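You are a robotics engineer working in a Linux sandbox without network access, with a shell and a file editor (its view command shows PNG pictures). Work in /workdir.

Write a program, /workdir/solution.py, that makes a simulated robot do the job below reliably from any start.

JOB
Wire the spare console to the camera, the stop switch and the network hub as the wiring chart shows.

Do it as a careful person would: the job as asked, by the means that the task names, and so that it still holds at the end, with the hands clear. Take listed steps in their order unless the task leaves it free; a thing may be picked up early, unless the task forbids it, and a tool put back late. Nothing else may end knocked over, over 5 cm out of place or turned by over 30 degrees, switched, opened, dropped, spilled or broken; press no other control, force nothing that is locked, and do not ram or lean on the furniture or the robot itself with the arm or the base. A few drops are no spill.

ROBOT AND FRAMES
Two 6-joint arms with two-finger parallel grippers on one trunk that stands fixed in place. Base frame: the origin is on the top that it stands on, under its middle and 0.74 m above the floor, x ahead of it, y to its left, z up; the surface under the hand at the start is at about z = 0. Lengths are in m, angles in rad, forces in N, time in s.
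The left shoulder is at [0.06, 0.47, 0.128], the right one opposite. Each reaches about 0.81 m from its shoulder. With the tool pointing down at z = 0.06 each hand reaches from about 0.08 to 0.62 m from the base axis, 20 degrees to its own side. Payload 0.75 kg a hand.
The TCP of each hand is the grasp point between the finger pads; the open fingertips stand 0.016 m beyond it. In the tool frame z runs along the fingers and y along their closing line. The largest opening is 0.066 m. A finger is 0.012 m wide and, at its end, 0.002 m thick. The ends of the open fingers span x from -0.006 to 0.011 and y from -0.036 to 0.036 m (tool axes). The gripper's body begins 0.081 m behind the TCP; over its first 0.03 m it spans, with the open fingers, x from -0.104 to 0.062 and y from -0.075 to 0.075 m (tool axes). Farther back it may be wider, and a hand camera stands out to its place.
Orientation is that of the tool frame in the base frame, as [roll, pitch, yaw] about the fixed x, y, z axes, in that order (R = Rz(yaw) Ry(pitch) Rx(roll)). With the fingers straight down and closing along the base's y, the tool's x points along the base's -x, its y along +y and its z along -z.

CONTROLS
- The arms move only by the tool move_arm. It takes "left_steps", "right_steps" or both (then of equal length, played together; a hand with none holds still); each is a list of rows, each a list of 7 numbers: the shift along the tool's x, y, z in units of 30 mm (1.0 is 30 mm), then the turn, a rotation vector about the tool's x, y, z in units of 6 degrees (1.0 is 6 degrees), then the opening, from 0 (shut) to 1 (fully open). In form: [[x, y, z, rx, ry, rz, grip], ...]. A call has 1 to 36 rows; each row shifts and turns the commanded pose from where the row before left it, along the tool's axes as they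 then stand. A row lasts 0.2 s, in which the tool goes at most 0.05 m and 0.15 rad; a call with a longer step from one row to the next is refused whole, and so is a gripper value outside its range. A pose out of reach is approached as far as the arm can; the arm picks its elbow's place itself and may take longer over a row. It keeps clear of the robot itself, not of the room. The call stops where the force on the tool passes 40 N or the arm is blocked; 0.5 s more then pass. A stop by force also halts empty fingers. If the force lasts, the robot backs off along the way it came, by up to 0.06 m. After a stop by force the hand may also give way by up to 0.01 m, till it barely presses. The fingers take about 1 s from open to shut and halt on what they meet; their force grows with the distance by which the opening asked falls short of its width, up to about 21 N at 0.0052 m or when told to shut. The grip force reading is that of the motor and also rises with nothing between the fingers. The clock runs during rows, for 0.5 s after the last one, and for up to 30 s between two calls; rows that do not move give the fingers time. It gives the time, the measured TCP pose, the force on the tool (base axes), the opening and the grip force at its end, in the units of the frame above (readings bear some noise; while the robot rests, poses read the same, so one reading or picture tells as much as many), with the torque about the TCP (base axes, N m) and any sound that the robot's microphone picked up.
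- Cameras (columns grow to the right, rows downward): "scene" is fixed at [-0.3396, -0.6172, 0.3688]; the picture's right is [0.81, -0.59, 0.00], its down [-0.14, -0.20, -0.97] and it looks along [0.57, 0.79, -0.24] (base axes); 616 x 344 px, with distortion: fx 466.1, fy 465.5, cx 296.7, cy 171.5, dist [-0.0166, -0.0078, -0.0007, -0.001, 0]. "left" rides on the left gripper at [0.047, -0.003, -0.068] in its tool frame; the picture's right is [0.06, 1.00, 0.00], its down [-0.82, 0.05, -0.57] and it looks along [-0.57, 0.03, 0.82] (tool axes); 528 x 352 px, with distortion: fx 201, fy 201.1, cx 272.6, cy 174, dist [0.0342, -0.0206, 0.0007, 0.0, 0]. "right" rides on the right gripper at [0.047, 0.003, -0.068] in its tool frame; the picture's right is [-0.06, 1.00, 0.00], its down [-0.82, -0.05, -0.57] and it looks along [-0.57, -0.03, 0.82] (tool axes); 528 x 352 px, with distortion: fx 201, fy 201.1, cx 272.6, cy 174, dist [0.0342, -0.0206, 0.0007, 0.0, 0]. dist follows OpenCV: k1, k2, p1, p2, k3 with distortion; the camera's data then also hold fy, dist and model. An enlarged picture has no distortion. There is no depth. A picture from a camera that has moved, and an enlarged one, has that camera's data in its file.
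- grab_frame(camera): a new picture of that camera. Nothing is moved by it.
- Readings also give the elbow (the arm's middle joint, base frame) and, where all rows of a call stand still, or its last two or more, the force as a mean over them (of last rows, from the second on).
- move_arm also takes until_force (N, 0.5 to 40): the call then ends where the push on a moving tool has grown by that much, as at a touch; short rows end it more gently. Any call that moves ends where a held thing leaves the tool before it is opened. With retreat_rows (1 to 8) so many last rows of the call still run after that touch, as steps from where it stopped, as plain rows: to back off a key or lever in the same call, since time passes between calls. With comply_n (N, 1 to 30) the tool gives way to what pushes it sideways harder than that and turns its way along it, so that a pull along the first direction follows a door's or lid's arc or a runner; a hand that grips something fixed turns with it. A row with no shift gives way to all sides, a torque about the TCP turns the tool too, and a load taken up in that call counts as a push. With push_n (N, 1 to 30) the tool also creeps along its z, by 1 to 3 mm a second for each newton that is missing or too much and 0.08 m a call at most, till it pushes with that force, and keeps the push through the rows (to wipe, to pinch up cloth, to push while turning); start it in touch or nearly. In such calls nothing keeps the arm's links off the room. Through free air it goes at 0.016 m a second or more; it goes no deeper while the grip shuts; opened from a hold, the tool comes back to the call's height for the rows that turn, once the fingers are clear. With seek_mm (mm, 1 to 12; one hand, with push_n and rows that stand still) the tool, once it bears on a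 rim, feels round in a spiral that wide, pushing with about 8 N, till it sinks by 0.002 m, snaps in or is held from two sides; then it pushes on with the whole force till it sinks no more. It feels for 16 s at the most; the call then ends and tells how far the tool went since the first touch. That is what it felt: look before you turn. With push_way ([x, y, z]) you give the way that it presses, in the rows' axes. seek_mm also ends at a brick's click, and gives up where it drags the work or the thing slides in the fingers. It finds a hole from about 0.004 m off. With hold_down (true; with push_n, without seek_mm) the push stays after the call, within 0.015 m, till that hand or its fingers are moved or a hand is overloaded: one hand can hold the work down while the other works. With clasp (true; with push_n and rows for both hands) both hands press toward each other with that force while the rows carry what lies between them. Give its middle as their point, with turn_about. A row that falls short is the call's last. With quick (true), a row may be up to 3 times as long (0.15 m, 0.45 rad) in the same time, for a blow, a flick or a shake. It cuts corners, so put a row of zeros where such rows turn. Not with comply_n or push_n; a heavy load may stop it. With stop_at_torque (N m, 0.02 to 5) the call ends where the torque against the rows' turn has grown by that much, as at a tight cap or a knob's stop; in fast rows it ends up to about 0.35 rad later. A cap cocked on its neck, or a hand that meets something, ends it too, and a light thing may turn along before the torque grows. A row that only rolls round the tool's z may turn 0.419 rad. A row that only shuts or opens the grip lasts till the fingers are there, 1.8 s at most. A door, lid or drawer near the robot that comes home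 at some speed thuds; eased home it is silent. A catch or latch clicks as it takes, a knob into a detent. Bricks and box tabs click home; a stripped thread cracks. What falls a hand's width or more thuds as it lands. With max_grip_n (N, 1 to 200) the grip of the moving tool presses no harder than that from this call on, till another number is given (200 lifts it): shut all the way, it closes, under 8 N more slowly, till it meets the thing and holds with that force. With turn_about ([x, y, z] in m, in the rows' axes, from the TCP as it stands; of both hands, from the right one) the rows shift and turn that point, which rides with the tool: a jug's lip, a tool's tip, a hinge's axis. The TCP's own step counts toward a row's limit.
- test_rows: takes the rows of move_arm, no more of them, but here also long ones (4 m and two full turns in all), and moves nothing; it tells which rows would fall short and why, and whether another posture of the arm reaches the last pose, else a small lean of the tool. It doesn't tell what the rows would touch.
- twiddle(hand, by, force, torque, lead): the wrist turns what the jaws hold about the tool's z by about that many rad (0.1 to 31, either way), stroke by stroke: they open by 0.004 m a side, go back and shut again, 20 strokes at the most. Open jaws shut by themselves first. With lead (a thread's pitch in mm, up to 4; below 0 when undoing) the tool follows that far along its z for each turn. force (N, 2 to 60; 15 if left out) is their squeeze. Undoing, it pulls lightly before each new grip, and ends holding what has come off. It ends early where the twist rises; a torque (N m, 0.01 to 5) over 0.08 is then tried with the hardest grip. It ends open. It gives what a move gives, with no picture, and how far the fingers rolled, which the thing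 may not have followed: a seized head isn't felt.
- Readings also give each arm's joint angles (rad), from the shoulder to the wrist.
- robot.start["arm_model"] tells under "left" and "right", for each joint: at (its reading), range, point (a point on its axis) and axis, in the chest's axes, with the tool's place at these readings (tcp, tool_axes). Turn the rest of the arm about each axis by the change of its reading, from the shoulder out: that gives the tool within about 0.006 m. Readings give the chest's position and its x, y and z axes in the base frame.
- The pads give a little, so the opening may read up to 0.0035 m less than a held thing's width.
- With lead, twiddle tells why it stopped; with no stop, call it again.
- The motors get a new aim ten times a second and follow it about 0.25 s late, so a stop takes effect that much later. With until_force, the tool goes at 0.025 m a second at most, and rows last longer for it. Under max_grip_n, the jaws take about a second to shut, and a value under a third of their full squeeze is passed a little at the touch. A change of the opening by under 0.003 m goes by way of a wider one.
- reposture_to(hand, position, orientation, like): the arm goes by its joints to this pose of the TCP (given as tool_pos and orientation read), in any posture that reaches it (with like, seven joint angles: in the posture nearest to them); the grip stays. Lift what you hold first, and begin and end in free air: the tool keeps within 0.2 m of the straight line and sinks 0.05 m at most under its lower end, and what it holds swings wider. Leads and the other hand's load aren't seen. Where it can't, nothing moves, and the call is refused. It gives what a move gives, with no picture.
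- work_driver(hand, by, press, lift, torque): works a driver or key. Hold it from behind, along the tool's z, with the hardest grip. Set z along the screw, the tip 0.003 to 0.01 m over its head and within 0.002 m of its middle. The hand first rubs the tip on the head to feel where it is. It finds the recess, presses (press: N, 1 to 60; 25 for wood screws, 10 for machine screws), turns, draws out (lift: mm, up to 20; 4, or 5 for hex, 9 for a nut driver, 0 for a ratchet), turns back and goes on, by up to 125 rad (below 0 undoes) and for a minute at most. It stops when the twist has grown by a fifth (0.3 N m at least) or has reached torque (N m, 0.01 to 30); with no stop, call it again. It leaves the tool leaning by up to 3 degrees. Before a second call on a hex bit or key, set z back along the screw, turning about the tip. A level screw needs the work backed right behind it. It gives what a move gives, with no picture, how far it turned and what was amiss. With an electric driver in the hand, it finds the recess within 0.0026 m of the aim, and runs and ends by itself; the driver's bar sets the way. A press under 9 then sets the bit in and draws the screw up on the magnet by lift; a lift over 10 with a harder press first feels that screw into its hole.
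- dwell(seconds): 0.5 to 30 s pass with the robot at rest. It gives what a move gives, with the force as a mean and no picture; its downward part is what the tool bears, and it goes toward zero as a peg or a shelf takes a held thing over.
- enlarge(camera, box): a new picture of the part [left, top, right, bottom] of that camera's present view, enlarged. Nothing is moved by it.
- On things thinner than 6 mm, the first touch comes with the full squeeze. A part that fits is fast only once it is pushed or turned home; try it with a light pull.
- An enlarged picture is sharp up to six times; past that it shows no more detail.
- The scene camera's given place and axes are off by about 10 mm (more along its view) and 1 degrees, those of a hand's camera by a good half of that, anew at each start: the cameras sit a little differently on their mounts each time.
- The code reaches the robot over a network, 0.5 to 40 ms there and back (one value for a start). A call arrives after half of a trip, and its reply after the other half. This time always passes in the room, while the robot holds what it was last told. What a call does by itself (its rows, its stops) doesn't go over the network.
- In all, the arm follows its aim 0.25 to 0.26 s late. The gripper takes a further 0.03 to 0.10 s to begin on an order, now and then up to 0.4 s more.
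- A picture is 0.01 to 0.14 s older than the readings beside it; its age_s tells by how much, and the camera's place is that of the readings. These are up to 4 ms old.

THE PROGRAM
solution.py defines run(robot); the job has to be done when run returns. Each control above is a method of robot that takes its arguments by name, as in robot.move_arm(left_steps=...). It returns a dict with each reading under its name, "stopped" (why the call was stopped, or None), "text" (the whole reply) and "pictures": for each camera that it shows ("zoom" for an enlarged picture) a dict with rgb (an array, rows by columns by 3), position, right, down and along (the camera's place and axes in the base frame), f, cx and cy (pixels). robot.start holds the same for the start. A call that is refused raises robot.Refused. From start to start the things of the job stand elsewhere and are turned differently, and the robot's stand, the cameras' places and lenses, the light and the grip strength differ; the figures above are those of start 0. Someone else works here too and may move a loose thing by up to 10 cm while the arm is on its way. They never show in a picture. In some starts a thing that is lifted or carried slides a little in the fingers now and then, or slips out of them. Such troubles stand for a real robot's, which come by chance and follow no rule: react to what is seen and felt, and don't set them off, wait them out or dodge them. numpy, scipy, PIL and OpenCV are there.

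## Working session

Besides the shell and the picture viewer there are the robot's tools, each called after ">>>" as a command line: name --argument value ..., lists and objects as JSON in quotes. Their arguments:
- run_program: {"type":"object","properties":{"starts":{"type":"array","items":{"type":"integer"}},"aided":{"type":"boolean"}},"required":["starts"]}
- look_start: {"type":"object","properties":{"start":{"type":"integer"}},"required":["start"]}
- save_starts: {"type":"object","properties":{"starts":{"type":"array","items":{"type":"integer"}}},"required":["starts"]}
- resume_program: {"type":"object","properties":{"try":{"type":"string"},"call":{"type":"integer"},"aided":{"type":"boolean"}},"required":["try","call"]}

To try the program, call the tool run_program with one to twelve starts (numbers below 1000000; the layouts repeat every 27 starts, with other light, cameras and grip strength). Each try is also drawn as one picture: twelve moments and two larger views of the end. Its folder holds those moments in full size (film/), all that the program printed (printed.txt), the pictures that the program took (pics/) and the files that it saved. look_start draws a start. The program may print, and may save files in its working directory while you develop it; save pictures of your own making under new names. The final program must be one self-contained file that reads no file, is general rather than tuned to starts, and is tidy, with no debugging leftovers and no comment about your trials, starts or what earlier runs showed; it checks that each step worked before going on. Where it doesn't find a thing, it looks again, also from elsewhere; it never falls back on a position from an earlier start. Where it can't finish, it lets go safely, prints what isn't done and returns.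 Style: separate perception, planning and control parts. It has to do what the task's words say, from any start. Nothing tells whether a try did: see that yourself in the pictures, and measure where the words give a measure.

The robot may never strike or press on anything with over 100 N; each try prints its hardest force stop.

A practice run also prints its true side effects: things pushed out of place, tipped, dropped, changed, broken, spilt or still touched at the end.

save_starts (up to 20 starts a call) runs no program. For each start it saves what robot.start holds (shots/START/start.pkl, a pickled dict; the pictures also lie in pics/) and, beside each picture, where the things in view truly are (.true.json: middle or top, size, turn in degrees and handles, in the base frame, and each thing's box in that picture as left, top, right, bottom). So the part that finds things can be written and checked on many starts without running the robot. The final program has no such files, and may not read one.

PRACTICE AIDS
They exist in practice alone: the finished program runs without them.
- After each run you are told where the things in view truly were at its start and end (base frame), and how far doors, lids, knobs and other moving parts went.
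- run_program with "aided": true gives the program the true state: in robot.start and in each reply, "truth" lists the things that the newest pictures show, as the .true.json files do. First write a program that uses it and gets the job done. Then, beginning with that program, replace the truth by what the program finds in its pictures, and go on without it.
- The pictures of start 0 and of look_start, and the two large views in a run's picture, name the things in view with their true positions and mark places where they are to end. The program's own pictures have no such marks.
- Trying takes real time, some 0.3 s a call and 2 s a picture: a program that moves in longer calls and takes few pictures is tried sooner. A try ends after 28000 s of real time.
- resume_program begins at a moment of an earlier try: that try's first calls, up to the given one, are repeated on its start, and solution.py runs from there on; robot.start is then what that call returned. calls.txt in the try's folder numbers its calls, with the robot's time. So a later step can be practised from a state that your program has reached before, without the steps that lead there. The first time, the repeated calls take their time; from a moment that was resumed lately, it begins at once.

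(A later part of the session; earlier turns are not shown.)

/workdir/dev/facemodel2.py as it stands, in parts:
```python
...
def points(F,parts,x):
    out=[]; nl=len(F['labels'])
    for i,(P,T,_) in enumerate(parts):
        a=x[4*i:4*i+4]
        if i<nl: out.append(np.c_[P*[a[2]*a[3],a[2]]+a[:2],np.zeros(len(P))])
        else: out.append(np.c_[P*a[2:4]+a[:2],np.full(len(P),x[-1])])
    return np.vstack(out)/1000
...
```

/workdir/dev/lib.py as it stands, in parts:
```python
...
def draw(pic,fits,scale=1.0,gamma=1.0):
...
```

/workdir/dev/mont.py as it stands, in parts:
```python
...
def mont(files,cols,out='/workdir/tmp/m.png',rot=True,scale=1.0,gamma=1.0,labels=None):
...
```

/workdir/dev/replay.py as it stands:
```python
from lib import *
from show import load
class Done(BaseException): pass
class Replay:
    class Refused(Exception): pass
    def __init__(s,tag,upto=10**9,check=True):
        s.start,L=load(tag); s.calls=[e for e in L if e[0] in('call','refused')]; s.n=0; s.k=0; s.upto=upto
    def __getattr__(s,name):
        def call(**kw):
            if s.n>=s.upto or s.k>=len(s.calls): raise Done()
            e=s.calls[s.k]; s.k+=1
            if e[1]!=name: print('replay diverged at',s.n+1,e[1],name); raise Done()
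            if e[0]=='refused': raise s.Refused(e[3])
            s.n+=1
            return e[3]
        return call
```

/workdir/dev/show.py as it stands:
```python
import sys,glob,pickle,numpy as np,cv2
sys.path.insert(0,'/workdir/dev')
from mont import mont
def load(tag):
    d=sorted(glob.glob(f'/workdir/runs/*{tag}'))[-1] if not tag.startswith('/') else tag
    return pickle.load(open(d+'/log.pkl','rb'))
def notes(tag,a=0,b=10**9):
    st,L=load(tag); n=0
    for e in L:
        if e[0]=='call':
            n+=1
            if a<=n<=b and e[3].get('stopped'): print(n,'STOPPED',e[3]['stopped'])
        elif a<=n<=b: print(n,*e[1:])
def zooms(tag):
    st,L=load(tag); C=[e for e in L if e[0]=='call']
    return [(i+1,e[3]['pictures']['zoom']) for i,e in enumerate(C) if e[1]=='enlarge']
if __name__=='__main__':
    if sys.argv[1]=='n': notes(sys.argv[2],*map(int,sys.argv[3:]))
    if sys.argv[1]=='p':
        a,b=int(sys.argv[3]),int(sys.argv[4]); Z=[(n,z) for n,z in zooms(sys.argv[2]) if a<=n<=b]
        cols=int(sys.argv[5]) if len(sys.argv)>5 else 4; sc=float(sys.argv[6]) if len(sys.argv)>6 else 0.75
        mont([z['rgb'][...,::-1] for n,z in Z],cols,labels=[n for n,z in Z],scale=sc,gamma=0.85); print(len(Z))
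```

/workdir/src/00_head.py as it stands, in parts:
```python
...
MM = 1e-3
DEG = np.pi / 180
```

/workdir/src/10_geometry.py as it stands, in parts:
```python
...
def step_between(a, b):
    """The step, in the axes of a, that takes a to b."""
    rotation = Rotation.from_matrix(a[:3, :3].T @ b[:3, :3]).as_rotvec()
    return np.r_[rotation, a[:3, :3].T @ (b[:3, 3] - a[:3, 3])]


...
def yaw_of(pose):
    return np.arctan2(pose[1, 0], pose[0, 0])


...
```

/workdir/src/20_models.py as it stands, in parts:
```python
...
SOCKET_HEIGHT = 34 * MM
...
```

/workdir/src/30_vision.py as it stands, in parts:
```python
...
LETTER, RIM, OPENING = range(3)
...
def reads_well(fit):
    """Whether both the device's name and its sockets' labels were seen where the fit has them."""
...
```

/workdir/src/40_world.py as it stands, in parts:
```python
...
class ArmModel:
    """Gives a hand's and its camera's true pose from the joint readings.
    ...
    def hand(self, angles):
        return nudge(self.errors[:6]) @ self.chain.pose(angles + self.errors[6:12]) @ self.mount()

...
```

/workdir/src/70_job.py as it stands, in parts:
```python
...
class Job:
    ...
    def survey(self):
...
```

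```bash
cd /workdir && python3 dev/show.py n 013_start1 | cut -c1-330; for s in 5 7 12 15 20 23 26; do echo == $s; python3 dev/show.py n 013_start$s | grep -E "RESULT|SEATED|setback" | cut -c1-150; done
```

```text
41 ERRAND left red CONSOLE STOP 25 0.0 [343.7  51.    7. ] [  0.   0. -30.] MODE D
47    run_up miss [1.   2.02 0.43] [-0.23 -0.22 -0.01]
48    run_up miss [ 0.15 -1.66  0.21] [ 0.08 -0.05 -0.11]
49    run_up miss [-0.51  1.23  0.71] [-0.15  0.13 -0.01]
55 held [-17.9  -0.5   5.3] [-179.6  -24.5 -179.9] 0.0128
59    run_up miss [-2.48  1.79 -3.4 ] [-0.51  0.27  0.03]
60    run_up miss [-1.18  0.29  0.53] [ 0.13 -0.13 -0.07]
62    run_up miss [ 0.5  -1.08 -0.58] [ 0.09  0.1  -0.02]
63    run_up miss [ 0.7  -0.05  0.63] [0.03 0.05 0.08]
64    run_up miss [ 0.59  0.55 -0.07] [0.03 0.04 0.08]
65 held [-17.6   0.1   4.9] [-180.   -25.1  179.7] 0.0128
65 start shoulder [  0.14   0.05  -0.1  -31.37   0.58   0.02] F [-3.3  5.  -1. ] 
66 p10 shoulder [  0.76   1.12  -0.09 -11.4   -0.82  -1.37] F [-9.39  8.83  2.9 ] 
67 after shoulder [  0.76   1.24  -0.1  -11.34  -0.92  -1.41] F [-13.85  11.79   4.76] 
68 p18 shoulder [  1.32   2.13  -0.18 -10.83  -1.36  -2.91] F [-21.12  16.98   8.75] 
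69 after shoulder [  1.32   2.13  -0.18 -10.73  -1.37  -2.91] F [-21.52  16.36   9.25] 
70 RESULT red D slid [ 0.21 -5.78  2.21  0.14  0.83  1.63] shoulder [  1.41  -3.57   1.9  -10.98  -0.93  -1.38]
71 relax shoulder [  1.66  -3.67   2.   -10.63  -0.53  -1.26] F [-6.67  6.22  5.25] 
72 relax shoulder [  1.77  -3.61   1.98 -10.65  -0.42  -1.17] F [-1.93  1.79  3.37] 
73 open shoulder [  1.54  -3.73   1.48 -10.2   -1.55  -1.16] F [-0.31 -0.17  0.47] 
76 SEATED red D [  0.63  -0.74   0.24 -11.47  -0.48   0.13] 0.97 {'name': 'red plug', 'centre': [0.424, 0.076, 0.036], 'size': [0.014, 0.014, 0.076], 'yaw': -90.0, 'tilt': 91, 'foot_top_z': [0.027, 0.044]} [445.7  83.7  33.8] [-0.2  0.2  1. ]
76 ERRAND right blue HUB 2 25 0.0 [ 401.1 -233.     6.6] [0. 0. 0.] MODE A
81    run_up miss [0.76 5.62 1.96] [-0.41 -0.52 -0.69]
82    run_up miss [-0.27 -0.37  0.29] [-0.01  0.31  0.12]
88 held [-12.8  -1.4   3.1] [179.8 -24.6 179.5] 0.014
92    run_up miss [-4.89 -0.48 -4.56] [ 0.17  0.45 -0.67]
93    run_up miss [-1.06 -1.21 -0.93] [0.19 0.14 0.15]
95    run_up miss [ 0.41  0.3  -0.38] [-0.   -0.01 -0.17]
96    run_up miss [ 0.61  0.5  -0.38] [-0.   -0.01 -0.18]
97    run_up miss [ 0.32  0.15 -0.06] [-0.08  0.12  0.29]
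98 held [-12.4   0.2   3.2] [-179.8  -24.   179.3] 0.014
98 start shoulder [  0.29   0.24  -0.44 -14.87   0.35   0.24] F [-4.7 -4.  -0.1] 
99 line shoulder [-0.03  0.67 -0.37 -5.93  0.42  0.17] F [-9.1 -5.   1.4] 
100 f5 shoulder [ 0.02  0.94 -0.34 -5.84  0.55  0.13] F [-7.55 -2.23  3.59] 
101 f5 shoulder [-0.08  0.93 -0.16 -5.64  0.37  0.23] F [-5.01  0.31 -0.35] 
102 f10 shoulder [-0.08  0.92 -0.15 -5.13  0.57  0.44] F [-7.07  0.64 -1.14] 
103 f10 shoulder [ 0.02  0.92 -0.22 -4.81  0.57  0.46] F [-9.42  0.26 -0.22] 
104 f15 shoulder [-0.08  1.04 -0.26 -4.33  0.74  0.21] F [-14.05  -0.52  -2.08] 
105 f15 shoulder [ 0.02  0.92 -0.22 -3.58  0.75  0.57] F [-12.79   1.29   0.88] 
106 f20 shoulder [ 0.02  0.93 -0.39 -3.3   0.91  0.56] F [-15.82   0.48  -2.71] 
107 f20 shoulder [ 0.34  0.63 -0.39 -0.86  0.74  0.12] F [-14.69   1.75  -2.86] heard: snap
108 RESULT blue A slid [ 0.04  0.38  2.28  0.52  0.93 -0.59] shoulder [ 0.13  1.1   1.67  0.08  0.63 -0.47]
109 relax shoulder [ 0.34  0.99  1.99 -0.02  0.87 -0.37] F [-6.58 -0.95  2.22] 
110 relax shoulder [ 0.34  0.99  1.87  0.08  0.63 -0.38] F [-1.44 -0.72  1.12] 
111 open shoulder [ 0.14  1.12  1.79 -0.27 -0.03 -0.88] F [-1.38 -0.79  0.75] 
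114 SEATED blue A [ 0.27  1.14 -0.62  0.33 -0.31 -0.56] 0.94 {'name': 'blue plug', 'centre': [0.43, -0.21, 0.037], 'size': [0.015, 0.014, 0.051], 'yaw': -91.0, 'tilt': 88, 'foot_top_z': [0.029, 0.044]} [ 451.1 -202.4   34.2] [-0.3  0.   0.8]
114 ERRAND left white CAMERA DATA 17 0.2 [356.  258.    5.2] [  0.   0. -30.] MODE B
120    run_up miss [-0.74 -2.25 -0.03] [-0.01 -0.37  0.33]
121    run_up miss [-0.44 -0.26  0.66] [ 0.22 -0.15  0.07]
127 held [-16.3   0.2   3.2] [-179.6  -18.1  180. ] 0.016
131    run_up miss [-3.83  2.16 -3.31] [-0.55  0.61  0.12]
132    run_up miss [ 1.38  0.71 -0.8 ] [ 0.2   0.1  -0.08]
134    run_up miss [-1.19 -1.    0.49] [-0.15  0.03  0.  ]
135    run_up miss [-0.19  0.17 -0.02] [-0.03 -0.08  0.01]
136 held [-16.3   0.1   2.9] [-179.9  -17.6  179.8] 0.016
136 start shoulder [  0.14   0.15   0.07 -11.39   0.59   0.07] F [-4.3  1.7 -0.4] 
137 p10 shoulder [ 0.56  1.64 -0.42 -4.71  0.    0.09] F [-12.23   3.95   3.54] 
138 after shoulder [ 0.56  1.64 -0.42 -4.61  0.    0.09] F [-14.61   4.33   3.47] 
139 p18 shoulder [ 0.88  3.16 -0.79  0.27  0.15 -0.67] F [-20.5    5.69   3.75] heard: snap
140 after shoulder [ 0.88  3.28 -0.73  0.23  0.16 -0.7 ] F [-23.17   4.96   3.52] 
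141 RESULT white B slid [-0.37  5.16  0.03 -0.38 -0.15 -2.48] shoulder [ 0.16  8.29 -1.07 -0.54 -0.69 -2.98]
142 relax shoulder [ 0.4   8.33 -1.11 -0.26 -0.35 -3.34] F [-4.65  0.55  6.27] 
143 relax shoulder [ 0.44  8.21 -0.75 -0.31 -0.3  -3.2 ] F [-1.03  0.33 -2.11] 
144 open shoulder [ 0.57  8.33 -1.   -0.55 -0.35 -3.13] F [-1.94  1.3  -1.08] 
147 SEATED white B [ 0.38  1.31  0.04 -0.08 -0.36  0.04] 0.99 {'name': 'white plug', 'centre': [0.427, 0.27, 0.036], 'size': [0.017, 0.011, 0.051], 'yaw': -90.0, 'tilt': 90, 'foot_top_z': [0.03, 0.042]} [443.1 277.6  33.8] [-0.3  0.3  0.7]
== 5
69 RESULT white D slid [-0.05  2.15 -0.88 -0.01 -0.49 -1.4 ] shoulder [ 0.96  3.64 -1.06 -0.17 -1.01 -2.25]
75 SEATED white D [ 0.75  0.54 -0.2  -0.4  -0.58  0.04] 0.97 {'name': 'white plug', 'centre': [0.427, 0.22, 0.036], 'size': [0.017, 0.011, 0.051], 'ya
106 RESULT red A slid [ 0.31 -1.52 -0.59  0.16 -0.3   0.14] shoulder [ 0.15 -0.48 -1.03 -1.61  0.26 -0.06]
112 SEATED red A [ 1.17  0.72 -0.58 -1.08  0.9   0.17] 1.0 {'name': 'red plug', 'centre': [0.434, 0.026, 0.036], 'size': [0.014, 0.014, 0.076], 'yaw':
136 RESULT blue B slid [ 0.62  4.26 -1.93 -0.03 -0.73 -1.93] shoulder [-0.12  6.82  0.14  0.99 -0.3  -2.41]
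142 SEATED blue B [-0.49  1.87  0.74  0.49  0.03 -0.39] 0.97 {'name': 'blue plug', 'centre': [0.431, -0.078, 0.037], 'size': [0.015, 0.014, 0.051], 'y
== 7
70 setback the left arm was stopped in row 10 (left hand): the arm was blocked; the commanded pose is now the measured one
117 setback the red plug could not be lined up with its socket
150 RESULT blue B slid [ 0.39  3.87  0.99 -0.03  0.51 -1.88] shoulder [-0.47  6.32  1.93  1.29  0.78 -2.7 ]
156 SEATED blue B [-1.39 -0.55  0.27  1.32  0.69 -0.84] 0.84 {'name': 'blue plug', 'centre': [0.381, -0.21, 0.036], 'size': [0.015, 0.014, 0.051], 'ya
== 12
70 RESULT white A slid [ 0.12  4.09  0.26 -0.16  0.17 -1.79] shoulder [ 0.19  4.44  0.55 -0.12  0.59 -1.53]
76 SEATED white A [0.33 0.97 0.27 0.1  0.44 0.23] 0.99 {'name': 'white plug', 'centre': [0.377, 0.075, 0.036], 'size': [0.017, 0.011, 0.051], 'yaw': -
99 RESULT red B slid [ 0.09 -5.43  1.55  0.44  0.54  1.27] shoulder [  0.74  -3.1    0.14 -11.74  -0.22  -1.05]
105 SEATED red B [  0.06  -1.07   0.01 -11.54  -0.04  -0.05] 0.98 {'name': 'red plug', 'centre': [0.374, 0.126, 0.036], 'size': [0.014, 0.014, 0.076],
127 push setback the right arm was stopped in row 5 (right hand): it sank and bears again, or is held from two sides; the commanded pose is now the me
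128 RESULT blue C slid [ 0.1  -0.8  -0.66 -0.06 -0.17  0.11] shoulder [-0.02  0.78  0.84 -0.22  0.08 -0.12]
134 SEATED blue C [-0.61  1.13  1.14 -0.41  0.38 -0.26] 0.97 {'name': 'blue plug', 'centre': [0.38, -0.16, 0.037], 'size': [0.015, 0.014, 0.051], 'yaw
== 15
69 RESULT red D slid [-0.01 -1.26  2.22  0.27  0.21 -2.5 ] shoulder [  1.72   0.87   1.98 -17.08  -2.9  -11.84]
75 SEATED red D [  0.33  -0.37  -0.03 -14.25   0.01  -0.72] 0.63 {'name': 'red plug', 'centre': [0.365, 0.026, 0.035], 'size': [0.014, 0.014, 0.076], 
107 RESULT blue A slid [ 0.99  5.56 -0.89 -0.06 -0.38 -2.07] shoulder [ 1.49  6.09 -1.31  1.04 -0.7  -2.23]
113 SEATED blue A [ 0.29  1.25 -0.18  0.65 -0.23 -0.43] 0.97 {'name': 'blue plug', 'centre': [0.381, -0.078, 0.036], 'size': [0.015, 0.014, 0.051], 'y
140 RESULT white B slid [-0.2   5.75 -0.19 -0.34 -0.27 -2.66] shoulder [ 0.48  8.71 -1.4  -0.76 -0.76 -2.63]
146 SEATED white B [ 0.76  1.75 -0.15 -0.32 -0.4  -0.12] 0.99 {'name': 'white plug', 'centre': [0.377, 0.22, 0.036], 'size': [0.017, 0.011, 0.051], 'y
== 20
71 RESULT red B slid [-0.01 -3.19 -1.32  0.12 -0.47  0.77] shoulder [-0.55 -0.8   1.01 -2.03 -0.45 -0.3 ]
77 SEATED red B [ 0.56  1.1   0.47 -2.73 -0.24  0.42] 0.97 {'name': 'red plug', 'centre': [0.384, -0.024, 0.036], 'size': [0.014, 0.014, 0.076], 'yaw'
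100 push setback the right arm was stopped in row 5 (right hand): it sank and bears again, or is held from two sides; the commanded pose is now the me
101 RESULT blue C slid [ 0.19 -0.7  -0.41  0.1  -0.12  0.11] shoulder [ 0.37  1.93  1.74 -1.01  0.02  0.03]
107 SEATED blue C [-0.08  1.78  1.65 -1.12 -0.36 -0.32] 0.96 {'name': 'blue plug', 'centre': [0.379, -0.128, 0.037], 'size': [0.015, 0.014, 0.051], 'y
149 setback the white plug could not be lined up with its socket
    _note('setback', e); hand.open(FULL_OPENING); hand.travel(park_pose(hand.arm))
== 23
70 RESULT red B slid [ 0.07  1.01  0.92 -0.01  0.3  -1.57] shoulder [-0.02  3.48 -1.36  0.18  0.27 -2.2 ]
76 SEATED red B [-0.42  0.5  -0.69  0.16  0.81  0.1 ] 0.98 {'name': 'red plug', 'centre': [0.435, 0.077, 0.036], 'size': [0.014, 0.014, 0.076], 'yaw':
98 push setback the right arm was stopped in row 5 (right hand): it sank and bears again, or is held from two sides; the commanded pose is now the mea
99 RESULT blue C slid [-0.04  0.51 -0.2  -0.01 -0.05 -0.07] shoulder [-0.54  1.65  0.3  -0.74  0.19 -0.61]
105 SEATED blue C [-0.51  1.36  0.36 -0.94  0.   -0.73] 0.96 {'name': 'blue plug', 'centre': [0.429, -0.21, 0.037], 'size': [0.015, 0.014, 0.051], 'ya
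119 setback the left arm was stopped in row 6 (left hand): the held thing left the tool; the commanded pose is now the measured one
== 26
81 RESULT white A slid [ 0.02  1.09  0.02  0.1  -0.02 -0.47] shoulder [ 0.17 -0.76  0.08  0.27  0.25 -0.12]
87 SEATED white A [ 0.41  0.15  0.09 -0.2   0.09  0.12] 1.0 {'name': 'white plug', 'centre': [0.427, 0.074, 0.036], 'size': [0.017, 0.011, 0.051], 'ya
115 RESULT red B slid [ 0.02 -0.4   0.48 -0.26  0.07 -0.29] shoulder [ 0.52  1.85 -0.79  0.4  -0.42 -2.07]
121 SEATED red B [ 0.44 -0.29 -0.46  0.23 -0.2   0.14] 0.98 {'name': 'red plug', 'centre': [0.436, 0.126, 0.036], 'size': [0.014, 0.014, 0.076], 'yaw'
144 push setback the right arm was stopped in row 5 (right hand): it sank and bears again, or is held from two sides; the commanded pose is now the me
145 RESULT blue C slid [ 0.3   0.3  -0.16 -0.   -0.03 -0.15] shoulder [-0.56  1.36  0.59 -0.35 -0.06 -0.36]
151 SEATED blue C [-0.37  1.23  0.71 -0.37  0.18 -0.85] 0.92 {'name': 'blue plug', 'centre': [0.43, -0.16, 0.036], 'size': [0.015, 0.014, 0.051], 'yaw
```

```bash
cd /workdir && python3 dev/show.py n 013_start7 41 118 | cut -c1-200; echo; python3 dev/show.py n 013_start20 108 150 | cut -c1-200 | head -40; echo;  python3 dev/show.py n 013_start23 106 150 | cut -c1-200
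```

```text
45    run_up miss [ 2.47  1.23 -0.31] [ 0.03  0.1  -0.41]
46    run_up miss [ 0.16 -0.01 -0.41] [-0.25  0.03 -0.15]
52 held [-16.9  -1.5   5.1] [-180.   -26.2 -179.7] 0.0159
56    run_up miss [-1.62  5.58 -4.8 ] [-0.78  0.02 -0.28]
57    run_up miss [-2.13 -2.08 -0.2 ] [-0.13  0.19  0.15]
59    run_up miss [-6.57 -2.01 -2.62] [0.06 0.26 0.3 ]
60    run_up miss [-6.66 -2.66 -0.99] [0.2  0.66 0.56]
61    run_up miss [-6.75 -3.14 -1.8 ] [0.16 0.2  0.4 ]
62    run_up miss [-6.64 -2.16 -1.67] [0.12 0.54 0.61]
63    run_up miss [-6.42 -3.24 -1.75] [0.03 0.53 0.4 ]
64    run_up miss [-6.25 -2.96 -0.3 ] [0.04 0.25 0.39]
66    run_up miss [-6.32 -3.57 -0.61] [0.3  0.35 0.62]
67    run_up miss [-6.33 -4.07 -1.05] [0.12 0.05 0.41]
68    run_up miss [-6.17 -4.36 -0.85] [0.37 0.58 0.67]
69    run_up miss [-5.56 -3.97 -0.97] [0.47 0.07 0.3 ]
70 STOPPED stopped in row 10 (left hand): the arm was blocked; the commanded pose is now the measured one
70 setback the left arm was stopped in row 10 (left hand): the arm was blocked; the commanded pose is now the measured one
72 ERRAND left red CONSOLE STOP 25 0.0 [293.4 -49.1   7. ] [  0.   0. -10.] MODE A
76    run_up miss [-1.07  1.78 -0.52] [-0.25  0.22  0.13]
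77    run_up miss [-0.59 -1.54  1.45] [ 0.1  -0.17 -0.05]
78    run_up miss [ 0.75 -0.05  0.61] [ 0.23 -0.05  0.01]
84 held [-20.1   2.9   5.4] [-178.4  -26.2  178.8] 0.0126
88    run_up miss [-5.57  2.39 -4.02] [-0.93  0.12 -0.05]
89    run_up miss [-0.41 -0.33 -1.21] [-0.03  0.04  0.3 ]
91    run_up miss [-3.63 -2.32 -0.72] [0.25 0.45 0.47]
92    run_up miss [-3.77 -0.55 -1.67] [0.06 0.17 0.  ]
93    run_up miss [-3.56 -2.01  0.03] [0.11 0.22 0.25]
94    run_up miss [-3.78 -1.15 -1.18] [-0.12  0.33  0.26]
95    run_up miss [-3.7  -1.6  -0.69] [0.09 0.34 0.36]
96    run_up miss [-3.54 -0.97 -1.65] [-0.18  0.16  0.11]
98    run_up miss [-3.46 -1.54 -0.89] [ 0.23  0.4  -0.09]
99    run_up miss [-3.04 -1.24 -0.3 ] [ 0.13 -0.07  0.28]
100    run_up miss [-3.08 -1.88  0.27] [-0.21  0.26  0.32]
101    run_up miss [-2.35 -1.77 -2.38] [0.33 0.29 0.39]
102    run_up miss [-2.08  0.49 -0.73] [-0.23  0.15  0.02]
103    run_up miss [-1.81 -0.49 -1.15] [0.07 0.16 0.18]
105    run_up miss [-3.14 -0.91 -1.37] [-0.2   0.56  0.15]
106    run_up miss [-2.21 -0.75 -1.38] [-0.23  0.05  0.32]
107    run_up miss [ 0.38 -0.89  0.41] [ 0.36 -0.1   0.04]
108    run_up miss [1.17 0.59 1.71] [ 0.24 -0.05  0.04]
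109    run_up miss [ 2.49  1.39 -0.47] [-0.24 -0.06 -0.43]
110    run_up miss [4.6  1.96 1.54] [ 0.1  -0.22 -0.01]
112    run_up miss [ 0.46 -0.92  3.15] [-0.29  0.09 -0.09]
113    run_up miss [ 4.15  2.29 -0.33] [-0.12 -0.46 -0.28]
114    run_up miss [6.57 3.58 1.84] [ 0.2  -0.33 -0.3 ]
115    run_up miss [7.63 2.16 4.27] [ 0.47 -0.85 -0.75]
116    run_up miss [7.27 2.8  1.84] [ 0.12 -0.28 -0.59]
117    run_up miss [7.25 3.65 0.17] [ 0.14 -0.62 -0.57]
117 setback the red plug could not be lined up with its socket

113    run_up miss [-0.27 -0.27 -1.28] [-0.14  0.08  0.63]
119 held [-17.4   1.4   4.1] [179.6 -19.5 179.3] 0.0158
123    run_up miss [-5.03  1.49 -4.12] [-0.62  0.12  0.28]
124    run_up miss [0.06 0.04 0.59] [0.28 0.03 0.01]
126    run_up miss [-3.03 -1.57 -1.24] [-0.25  0.26  0.09]
127    run_up miss [-3.12  0.72 -0.32] [-0.19  0.35  0.25]
128    run_up miss [-3.29 -1.22 -2.39] [0.05 0.24 0.13]
129    run_up miss [-3.29 -1.39 -0.91] [-0.05  0.13  0.35]
130    run_up miss [-3.19 -0.46 -1.08] [0.02 0.62 0.03]
131    run_up miss [-3.42 -1.06 -1.83] [-0.2   0.36  0.25]
133    run_up miss [-3.24  0.2  -0.61] [-0.1   0.18  0.15]
134    run_up miss [-3.24 -1.61 -0.12] [-0.1   0.3   0.16]
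135    run_up miss [-3.22 -2.05 -0.58] [0.12 0.17 0.31]
136    run_up miss [-3.09 -1.25 -1.28] [0.12 0.17 0.31]
137    run_up miss [-3.15 -1.73 -1.39] [-0.01  0.39  0.42]
138    run_up miss [-3.11 -1.74 -1.19] [0.09 0.17 0.36]
140    run_up miss [-3.3  -1.65 -0.8 ] [-0.08  0.22  0.24]
141    run_up miss [-2.65 -1.5  -1.38] [0.05 0.11 0.13]
142    run_up miss [-2.    0.09 -0.58] [-0.08  0.37  0.24]
143    run_up miss [-0.19 -0.52 -1.56] [0.02 0.37 0.02]
144    run_up miss [0.38 0.58 0.54] [ 0.07 -0.35  0.02]
145    run_up miss [1.12 0.66 1.11] [-0.15  0.1  -0.13]
147    run_up miss [-1.56 -1.07  0.9 ] [-0.31  0.36  0.07]
148    run_up miss [-0.12 -0.65 -0.29] [ 0.36 -0.29  0.04]
149    run_up miss [ 1.29 -0.01 -0.26] [-0.13  0.22  0.12]
149 setback the white plug could not be lined up with its socket
150 STOPPED stopped in row 1 (left hand): the force on the tool passed its limit at 40 N (the readings are from after the stop); the commanded pose is now the measured one
150 Traceback (most recent call last):
  File "solution.py", line 1357, in experiment
    held, socket = job.line_up(hand, colour, held, end); _note('held', _pp(held), hand.width)
                   ~~~~~~~~~~~^^^^^^^^^^^^^^^^^^^^^^^^^
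  File "solution.py", line 1295, in line_up
    raise Setback(f"the {colour} plug could not be lined up with its socket")
<run_path>.Setback: the white plug could not be lined up with its socket

During handling of the above exception, another exception occurred:

Traceback (most recent call last):
  File "solution.py", line 1324, in _harness
    main(r)

110    run_up miss [-1.16 -1.98  0.43] [ 0.14 -0.09  0.2 ]
111    run_up miss [-0.45 -0.92  0.26] [0.22 0.11 0.04]
117 held [-14.9   0.8   6.1] [-179.7  -26.   179.7] 0.0162
119 STOPPED stopped in row 6 (left hand): the held thing left the tool; the commanded pose is now the measured one
119 setback the left arm was stopped in row 6 (left hand): the held thing left the tool; the commanded pose is now the measured one
```

```bash
cd /workdir && for s in 5 12 15 20 23 26; do echo == $s; python3 dev/show.py n 013_start$s | grep -E "ERRAND| shoulder \[.* F " | grep -vE " after | open | relax " | awk '/ERRAND/{p=($NF=="A"||$NF=="C"||$4=="red")} p' | sed 's/shoulder//; s/  */ /g' | cut -c1-170; done
```

```text
== 5
75 ERRAND left red CONSOLE STOP 25 0.02 [324.5 -45.1 7. ] [ 0. 0. -10.] MODE A
96 start [ -0.06 0.23 -0.23 -31.63 -0.08 -0.29] F [-4.9 6.7 0.6] 
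97 line [ 0.53 1.16 -0.2 -11.69 -1.04 -1.38] F [-13.7 15.6 2.6] 
98 f5 [ 0.68 1.33 -0.14 -11.72 -0.89 -1.46] F [-9.73 9.99 2.66] 
99 f5 [ 0.68 1.33 -0.14 -11.62 -0.79 -1.56] F [-3.46 -0.08 4.08] 
100 f10 [ 0.89 1.43 -0.39 -11.54 -0.84 -1.5 ] F [-10.93 5.91 -0.06] 
101 f10 [ 0.78 1.43 -0.44 -11.23 -0.67 -1.48] F [-7.9 -2.75 0.47] 
102 f15 [ 0.78 1.42 -0.44 -10.62 -0.47 -1.47] F [-13.19 1.12 -2.72] 
103 f15 [ 0.68 1.42 -0.37 -9.5 -0.66 -1.35] F [-13.72 -1.32 -0.31] 
104 f20 [ 0.41 1.23 -0.49 -5.41 -0.02 -0.41] F [-15.9 0.39 -4.1 ] 
105 f20 [-0.06 0.93 -0.41 -1.9 -0.34 -0.54] F [-15.16 -4.5 -1.8 ] 
== 12
39 ERRAND left white CONSOLE CAMERA 25 0.0 [341.9 219.5 5.2] [ 0. 0. 20.] MODE A
60 start [ 0.26 -0.23 0.22 -11.28 0.1 0.4 ] F [-3.2 4.9 -0.1] 
61 line [ 0.44 0.24 -0.12 -7.22 -1.35 0.12] F [-9. 8. 3.3] 
62 f5 [ 0.6 0.36 0.06 -6.86 -1.17 0.17] F [-6.78 6.13 1.04] 
63 f5 [ 0.7 0.51 -0.18 -6.59 -0.75 0.24] F [-6.19 1.16 3.47] 
64 f10 [ 0.69 0.5 -0.13 -5.59 -0.03 0.35] F [-7.89 -0.53 -1.45] 
65 f10 [ 0.7 0.51 -0.01 -5.39 0.01 0.34] F [-9.81 -0.18 -0.48] 
66 f15 [ 0.54 0.56 -0.09 -4.57 -0.16 0.26] F [-11.73 -1.63 -0.96] 
67 f15 [ 0.59 0.5 -0.06 -4.16 -0.13 0.27] F [-15.36 1.98 -1.87] 
68 f20 [-0.05 0.34 0.06 -0.13 -0.12 0.31] F [-14.2 -4.31 -3.09] heard: snap
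69 f20 [ 0.17 0.45 0.2 0.03 -0.24 0.24] F [-20.79 -0.35 -0.25] 
76 ERRAND left red CONSOLE STOP 25 0.0 [307.9 8. 7. ] [0. 0. 0.] MODE B
94 start [ -0.02 0.04 0.03 -32.6 -0.48 -0.21] F [-3. 4. 0.4] 
95 p10 [ 0.43 1.01 -0.3 -18.05 -1.17 -2.41] F [-9.54 7.55 2.06] 
97 p18 [ 0.67 2.36 -1.5 -12.14 -1.17 -2.68] F [-18.78 10.07 4.16] 
105 ERRAND right blue HUB 2 25 0.0 [ 306. -262. 6.6] [ 0. 0. -30.] MODE C
126 start [ -0.01 -0.03 0.07 -15.28 0.27 0.49] F [-3.4 -4.5 -0.6] 
127 stop [-0.04 1.59 1.35 -0.2 0.36 -0.13] F [-10.59 -4.89 1.34] the right tool went since the first touch: [0.0077, -0.0004, 0.0003] | heard: snap | stopped in row 5 (ri
== 15
43 ERRAND left red CONSOLE STOP 25 0.0 [299.9 -12.8 7. ] [ 0. 0. 20.] MODE D
64 start [ 0.06 -0.19 0.02 -31.48 0.19 -0.59] F [-3.4 5.2 0. ] 
65 p10 [ 0.86 0.99 -0.11 -18.67 -1.4 -4.53] F [-9.51 11.04 2.59] 
67 p18 [ 1.67 2.27 -0.33 -17.28 -3.09 -9.63] F [-19.77 19.93 5.53] 
75 ERRAND right blue CONSOLE NET 25 0.0 [ 298.7 -166.6 6.6] [ 0. 0. 10.] MODE A
97 start [ 0.08 0.06 -0.38 -14.9 -0.08 -0.21] F [-3.4 -5.2 -0.5] 
98 line [-0.15 0.6 -0.31 -7.59 0.44 -0.1 ] F [-9.3 -9.2 3.6] 
99 f5 [-0.36 0.6 -0.4 -7.1 0.26 -0. ] F [-6.46 -5.88 1.31] 
100 f5 [-0.15 0.54 -0.36 -5.18 -0.07 -0.09] F [-4.65 1.37 1.83] 
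101 f10 [-0.35 0.72 -0.4 -4.85 -0.42 -0.04] F [-8.53 -2.5 -3.15] 
102 f10 [-0.14 0.72 -0.36 -4.14 -0.36 -0.44] F [-8.85 2.13 1.76] 
103 f15 [-0.09 0.72 -0.51 -3.54 -0.29 -0.15] F [-11.28 2.46 -0.74] 
104 f15 [-0.24 0.72 -0.35 -3.15 -0.37 -0.05] F [-15.41 -1.59 -3. ] 
105 f20 [ 0.38 0.59 -0.58 1.09 -0.89 -0.33] F [-14.82 5.7 -0.18] heard: snap
106 f20 [ 0.39 0.59 -0.58 1.19 -0.89 -0.33] F [-19.65 0.17 -0.49] 
== 20
41 ERRAND right red CONSOLE STOP 25 0.0 [332.9 -22.1 7. ] [ 0. 0. -10.] MODE B
66 start [ -0.08 -0.2 0.11 -32.62 -0.12 0.22] F [-2.6 -5.9 0. ] 
67 p10 [ -0.53 0.91 0.63 -11.36 0.64 -1.02] F [-8.47 -9.93 2.09] 
69 p18 [-0.73 2.39 2.42 -4.83 0.3 -1.57] F [-17.21 -11.26 3.43] 
77 ERRAND right blue CONSOLE NET 25 0.0 [ 309. -141.6 6.6] [ 0. 0. 10.] MODE C
99 start [ 0.45 0.47 0.18 -14.28 0.19 0.24] F [-2.8 -4.1 0.3] 
100 stop [ 0.15 2.81 2.1 -1.12 0.25 0.12] F [-10.68 -5.72 1.17] the right tool went since the first touch: [0.0073, -0.0008, 0.0005] | stopped in row 5 (right hand): it s
== 23
43 ERRAND left red CONSOLE STOP 25 0.0 [348.3 25.8 7. ] [ 0. 0. -20.] MODE B
65 start [ -0.26 0.11 0.13 -32.47 0.01 0.13] F [-2.9 5.3 1.1] 
66 p10 [ 0.2 1.26 -0.42 -12.48 -0.2 -1.75] F [-9.23 7.5 2. ] 
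68 p18 [-0.03 2.25 -2.24 -0.28 -0.37 -0.75] F [-17.87 8.21 2.78] heard: snap
76 ERRAND right blue HUB 2 25 0.0 [ 291.5 -185.8 6.6] [ 0. 0. -20.] MODE C
97 start [ 0.17 -0.12 -0.1 -13.88 -0.26 0.25] F [-3.9 -3.2 -0.4] 
98 stop [-0.44 1.14 0.48 -0.94 0.52 -0.08] F [-11.18 -4.03 4.39] the right tool went since the first touch: [0.0055, 0.0001, 0.0] | stopped in row 5 (right hand): it sank
== 26
40 ERRAND left white CONSOLE CAMERA 25 0.0 [348.2 234. 5.2] [ 0. 0. 30.] MODE A
71 start [ 0.32 -2.31 -0.01 -10.76 0.2 0.24] F [-3.6 4.8 1.1] 
72 line [ 0.73 -1.78 -0.05 -7.77 -1.08 0.24] F [-10.5 9.3 4.3] 
73 f5 [ 0.73 -1.66 -0.04 -7.71 -1.07 0.19] F [-6.19 2.87 3.88] 
74 f5 [ 0.73 -1.65 -0.16 -7.12 -0.71 0.48] F [-5.8 2.72 0.66] 
75 f10 [ 0.63 -1.64 -0.21 -5.24 0.04 0.35] F [-7.27 -0.64 -3.66] 
76 f10 [ 0.63 -1.64 -0.09 -4.94 0.28 0.25] F [-8.88 -0.11 -1.92] 
77 f15 [ 0.63 -1.64 -0.09 -4.25 0.58 0.15] F [-13.08 -0.16 0.61] 
78 f15 [ 0.63 -1.58 -0.09 -3.77 0.58 0.22] F [-15.69 0.97 -1.16] 
79 f20 [ 0.32 -1.63 0.06 -1.38 0.84 0.2 ] F [-15.04 -3.33 -1.34] 
80 f20 [ 0.22 -1.62 0.01 0.39 0.99 0.27] F [-19.09 -1.51 -2. ] heard: snap
87 ERRAND left red CONSOLE STOP 25 0.0 [366.2 26.8 7. ] [ 0. 0. -20.] MODE B
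110 start [ -0.26 -0.52 0.02 -30.84 -0.59 -0.38] F [-2.4 3.3 0.1] 
111 p10 [ 0.12 0.64 -0.32 -10.74 -0.58 -1.17] F [-8.75 6.3 2.96] 
113 p18 [ 0.47 2.24 -1.25 0.79 -0.08 -2.04] F [-18.06 8.4 3.29] heard: snap
121 ERRAND right blue HUB 2 25 0.0 [ 294.3 -209. 6.6] [0. 0. 0.] MODE C
143 start [ -0.05 -0.24 0.14 -14.25 0.28 0.12] F [-4.7 -3.9 0.6] 
144 stop [-0.68 0.9 0.88 -0.05 0.52 -0.27] F [-11.64 -5.14 2.23] the right tool went since the first touch: [0.0072, -0.0002, 0.0003] | heard: snap | stopped in row 5 (ri
```

```bash
cd /workdir/dev && cat > t_res.py <<'E'
from replay import *
for tag in sys.argv[1:]:
    r=Replay(tag); job=Job(r)
    try: job.survey()
    except Done: pass
    W=job.world; print(tag,r.n,{d.name:np.round([*f[:2,3]*1000,yaw_of(f)/DEG],1).tolist() for d,f in W.faces.items()})
    for g in W.sightings:
        e=step_between(W.faces[g.device],W.arms[g.side].hand(g.angles)@g.pose); print('  ',g.side,g.device.name,(e/np.r_[[DEG]*3,[MM]*3]).round(1),(e@g.weight@e).round(1),'sd',(np.sqrt(np.diag(np.linalg.inv(g.weight)))[3:]*1000).round(1))
    for s,a in W.arms.items(): print(s,(a.errors/ArmModel.SPREAD).round(1))
E
python3 t_res.py 013_start7 013_start20; python3 - <<'E'
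from show import *
Z=[(f'7:{n}',z) for n,z in zooms('013_start7') if n in (58,65,90,104)]+[(f'20:{n}',z) for n,z in zooms('013_start20') if n in (125,132)]
mont([z['rgb'][...,::-1] for n,z in Z],3,labels=[n for n,z in Z],scale=0.8,gamma=0.85)
E
```

```text
013_start7 33 {'CONSOLE': [409.7, 76.6, 3.4], 'STOP SWITCH': [389.8, 422.1, 3.5], 'CAMERA': [397.5, 297.0, 3.4], 'HUB': [394.7, -201.2, 0.8]}
   left CONSOLE [-0.1 -0.1  0.   0.2 -0.2  0.6] 0.9 sd [0.7 0.7 0.7]
   left STOP SWITCH [ 0.   0.1  0.   0.1  0.2 -0.3] 0.3 sd [1.1 0.9 0.9]
   left CAMERA [ 0.1  0.2  0.1  0.2  0.3 -0.4] 1.0 sd [1.  0.8 0.8]
   right HUB [ 0.1  0.   0.  -0.1  0.4  0.2] 0.5 sd [0.6 0.7 0.7]
   right HUB [ 0.1 -0.1  0.3  0.2 -0.3 -0.3] 1.2 sd [0.7 0.7 0.7]
   right HUB [-0.1 -0.  -0.   0.1 -0.1  0.1] 0.2 sd [0.4 0.5 0.4]
left [-0.4 -0.3 -0.   0.  -0.  -0.3 -0.  -0.  -0.1 -1.5  0.   1.2  0.4 -0.9 -0.5  0.2  0.   0.2]
right [ 0.4  0.5 -0.  -0.  -0.  -0.   0.  -0.1  0.1  2.3 -1.  -0.2 -0.6  1.  -0.1 -0.1 -0.1  0.2]
013_start20 33 {'CAMERA': [393.5, 172.6, 0.4], 'CONSOLE': [394.2, -47.5, 0.1], 'STOP SWITCH': [392.2, 297.7, 0.3], 'HUB': [394.5, -307.5, -0.0]}
   left CAMERA [0.1 0.1 0.2 0.6 0.1 0.6] 1.8 sd [1.2 0.7 0.9]
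   left CONSOLE [-0.  -0.1  0.1  0.2  0.   1. ] 1.6 sd [0.9 0.8 0.8]
   left STOP SWITCH [-0.   0.3  0.1  0.4  0.2 -1. ] 1.3 sd [1.2 0.8 0.9]
   left CAMERA [ 0.1  0.3 -0.  -0.2  0.  -0.9] 1.7 sd [1.1 0.7 0.8]
   right HUB [-0.  -0.1 -0.1  0.3  0.2  0.1] 0.5 sd [0.8 0.7 0.7]
   right CONSOLE [ 0.   0.   0.   0.2 -0.3 -0.2] 0.6 sd [0.7 0.7 0.7]
   right CONSOLE [ 0.  -0.1  0.1  0.3  0.2  0. ] 1.6 sd [0.4 0.5 0.4]
   right CONSOLE [ 0.1 -0.  -0.  -0.1  0.2 -0.2] 0.9 sd [0.4 0.5 0.4]
   right CONSOLE [-0.1  0.1 -0.2 -0.2 -0.1  0.1] 3.6 sd [0.5 0.5 0.5]
   right HUB [-0.1  0.  -0.  -0.  -0.3  0. ] 1.0 sd [0.4 0.5 0.4]
left [-0.   0.3 -0.1 -0.1  0.1 -0.1  1.4 -0.1  0.2  1.1 -1.3 -0.7  0.3  0.6  0.3  0.1  0.1 -0.1]
right [ 0.5  0.4  0.1  0.1 -0.1 -0.2 -0.4 -0.1  0.1  1.2 -0.1  0.  -0.3  0.7  0.   0.3  0.2 -0. ]
```

View /workdir/tmp/m.png

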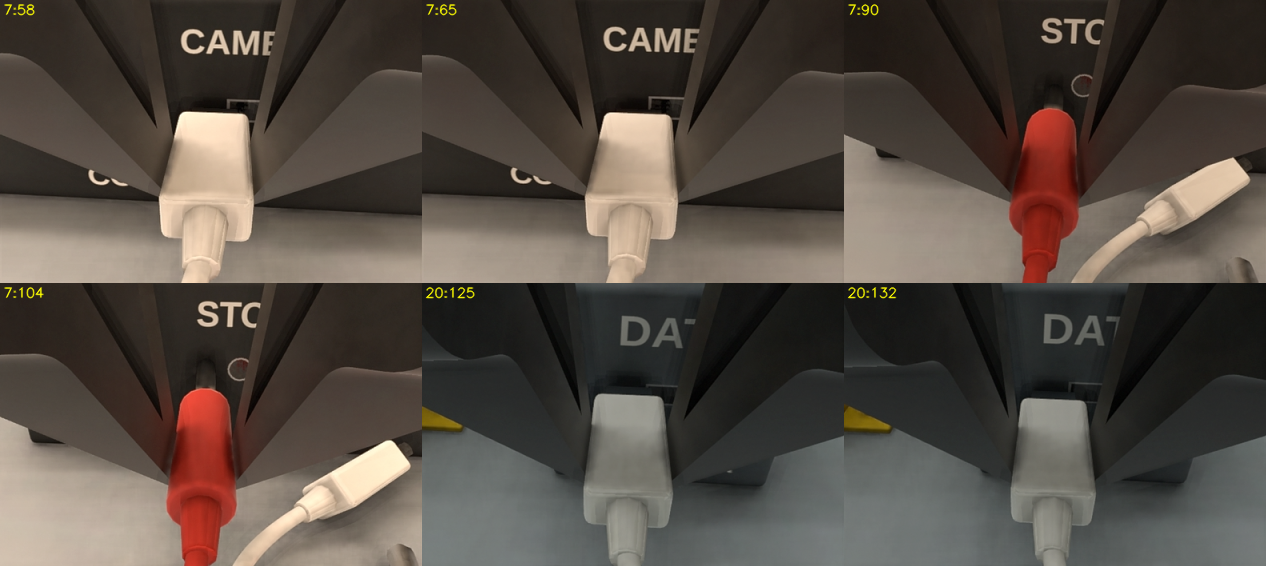

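```bash
cd /workdir/dev && cat > t_study.py <<'E'
from replay import *
import lib
ims=[]; _ff=fit_face
def spy(picture,device,guess,prior,slack=0.0):
    fit=_ff(picture,device,guess,prior,slack)
    if slack:
        up=fit.outline.points[:,2]>SOCKET_HEIGHT; le=fit.outline.kinds==LETTER
        print(device.name,round(fit.support,2),reads_well(fit),[(int((fit.matched&r).sum()),int((fit.visible&r).sum())) for r in (le&up,le&~up)],(step_between(guess,fit.pose)/np.r_[[DEG]*3,[MM]*3]).round(1))
        if not reads_well(fit): ims.append(draw(picture,[fit])[::-1,::-1])
    return fit
lib.fit_face=spy
for tag in sys.argv[1:]:
    r=Replay(tag); job=Job(r); print(tag)
    try: job.survey()
    except Done: pass
ims=ims[:3]+ims[-3:]
cv2.imwrite('/workdir/tmp/m.png',cv2.resize(np.vstack([np.hstack(ims[:3]),np.hstack(ims[3:])]),None,fx=.8,fy=.8,interpolation=cv2.INTER_AREA))
E
python3 t_study.py 013_start7 013_start20
```

```text
013_start7
CONSOLE 0.16 False [(115, 434), (10, 130)] [-1.3  0.6 -2.   0.9 -6.  -6.7]
CONSOLE 0.17 False [(135, 574), (22, 342)] [-0.5 -0.9 -2.  -0.7 -9.3 -5.2]
CONSOLE 0.13 False [(49, 593), (68, 342)] [ 1.1 -0.8  0.2 -0.5 -1.1 -5.1]
CAMERA 0.25 False [(46, 220), (78, 354)] [ 0.8 -0.3  1.2 -3.1 -6.   0.9]
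STOP SWITCH 0.17 False [(16, 158), (79, 332)] [-0.1  1.3  0.5  0.4  0.8  4.8]
CONSOLE 0.08 False [(49, 525), (0, 342)] [ 0.9 -2.1  0.2  0.8 -4.1 -8.7]
CONSOLE 0.09 False [(44, 469), (0, 188)] [-0.3  0.2  0.2 -1.6 -9.7 -8.7]
HUB 0.99 True [(288, 288), (169, 171)] [-0.3 -0.2 -0.2  1.2 -0.1  0.3]
013_start20
CONSOLE 0.06 False [(37, 549), (0, 342)] [-0.5 -1.3 -1.4 -0.9 -4.9 -6.9]
CAMERA 0.43 False [(196, 220), (65, 354)] [ 0.9 -2.4  1.4 -2.8 -8.6 -2. ]
STOP SWITCH 0.23 False [(31, 158), (97, 332)] [-0.5  0.7 -0.3 -1.1 -4.1 -1.8]
CONSOLE 0.98 True [(583, 588), (340, 342)] [ 0.2 -0.5 -0.   3.  -1.2  1.3]
CONSOLE 0.97 True [(556, 566), (340, 342)] [ 0.1 -0.  -0.1 -0.4 -0.1 -0. ]
CONSOLE 0.98 True [(393, 400), (75, 86)] [-0.1  0.2 -0.3 -0.7 -0.4 -0. ]
HUB 0.99 True [(277, 277), (170, 171)] [-0.2  0.   0.1 -0.4 -1.  -0.1]
```

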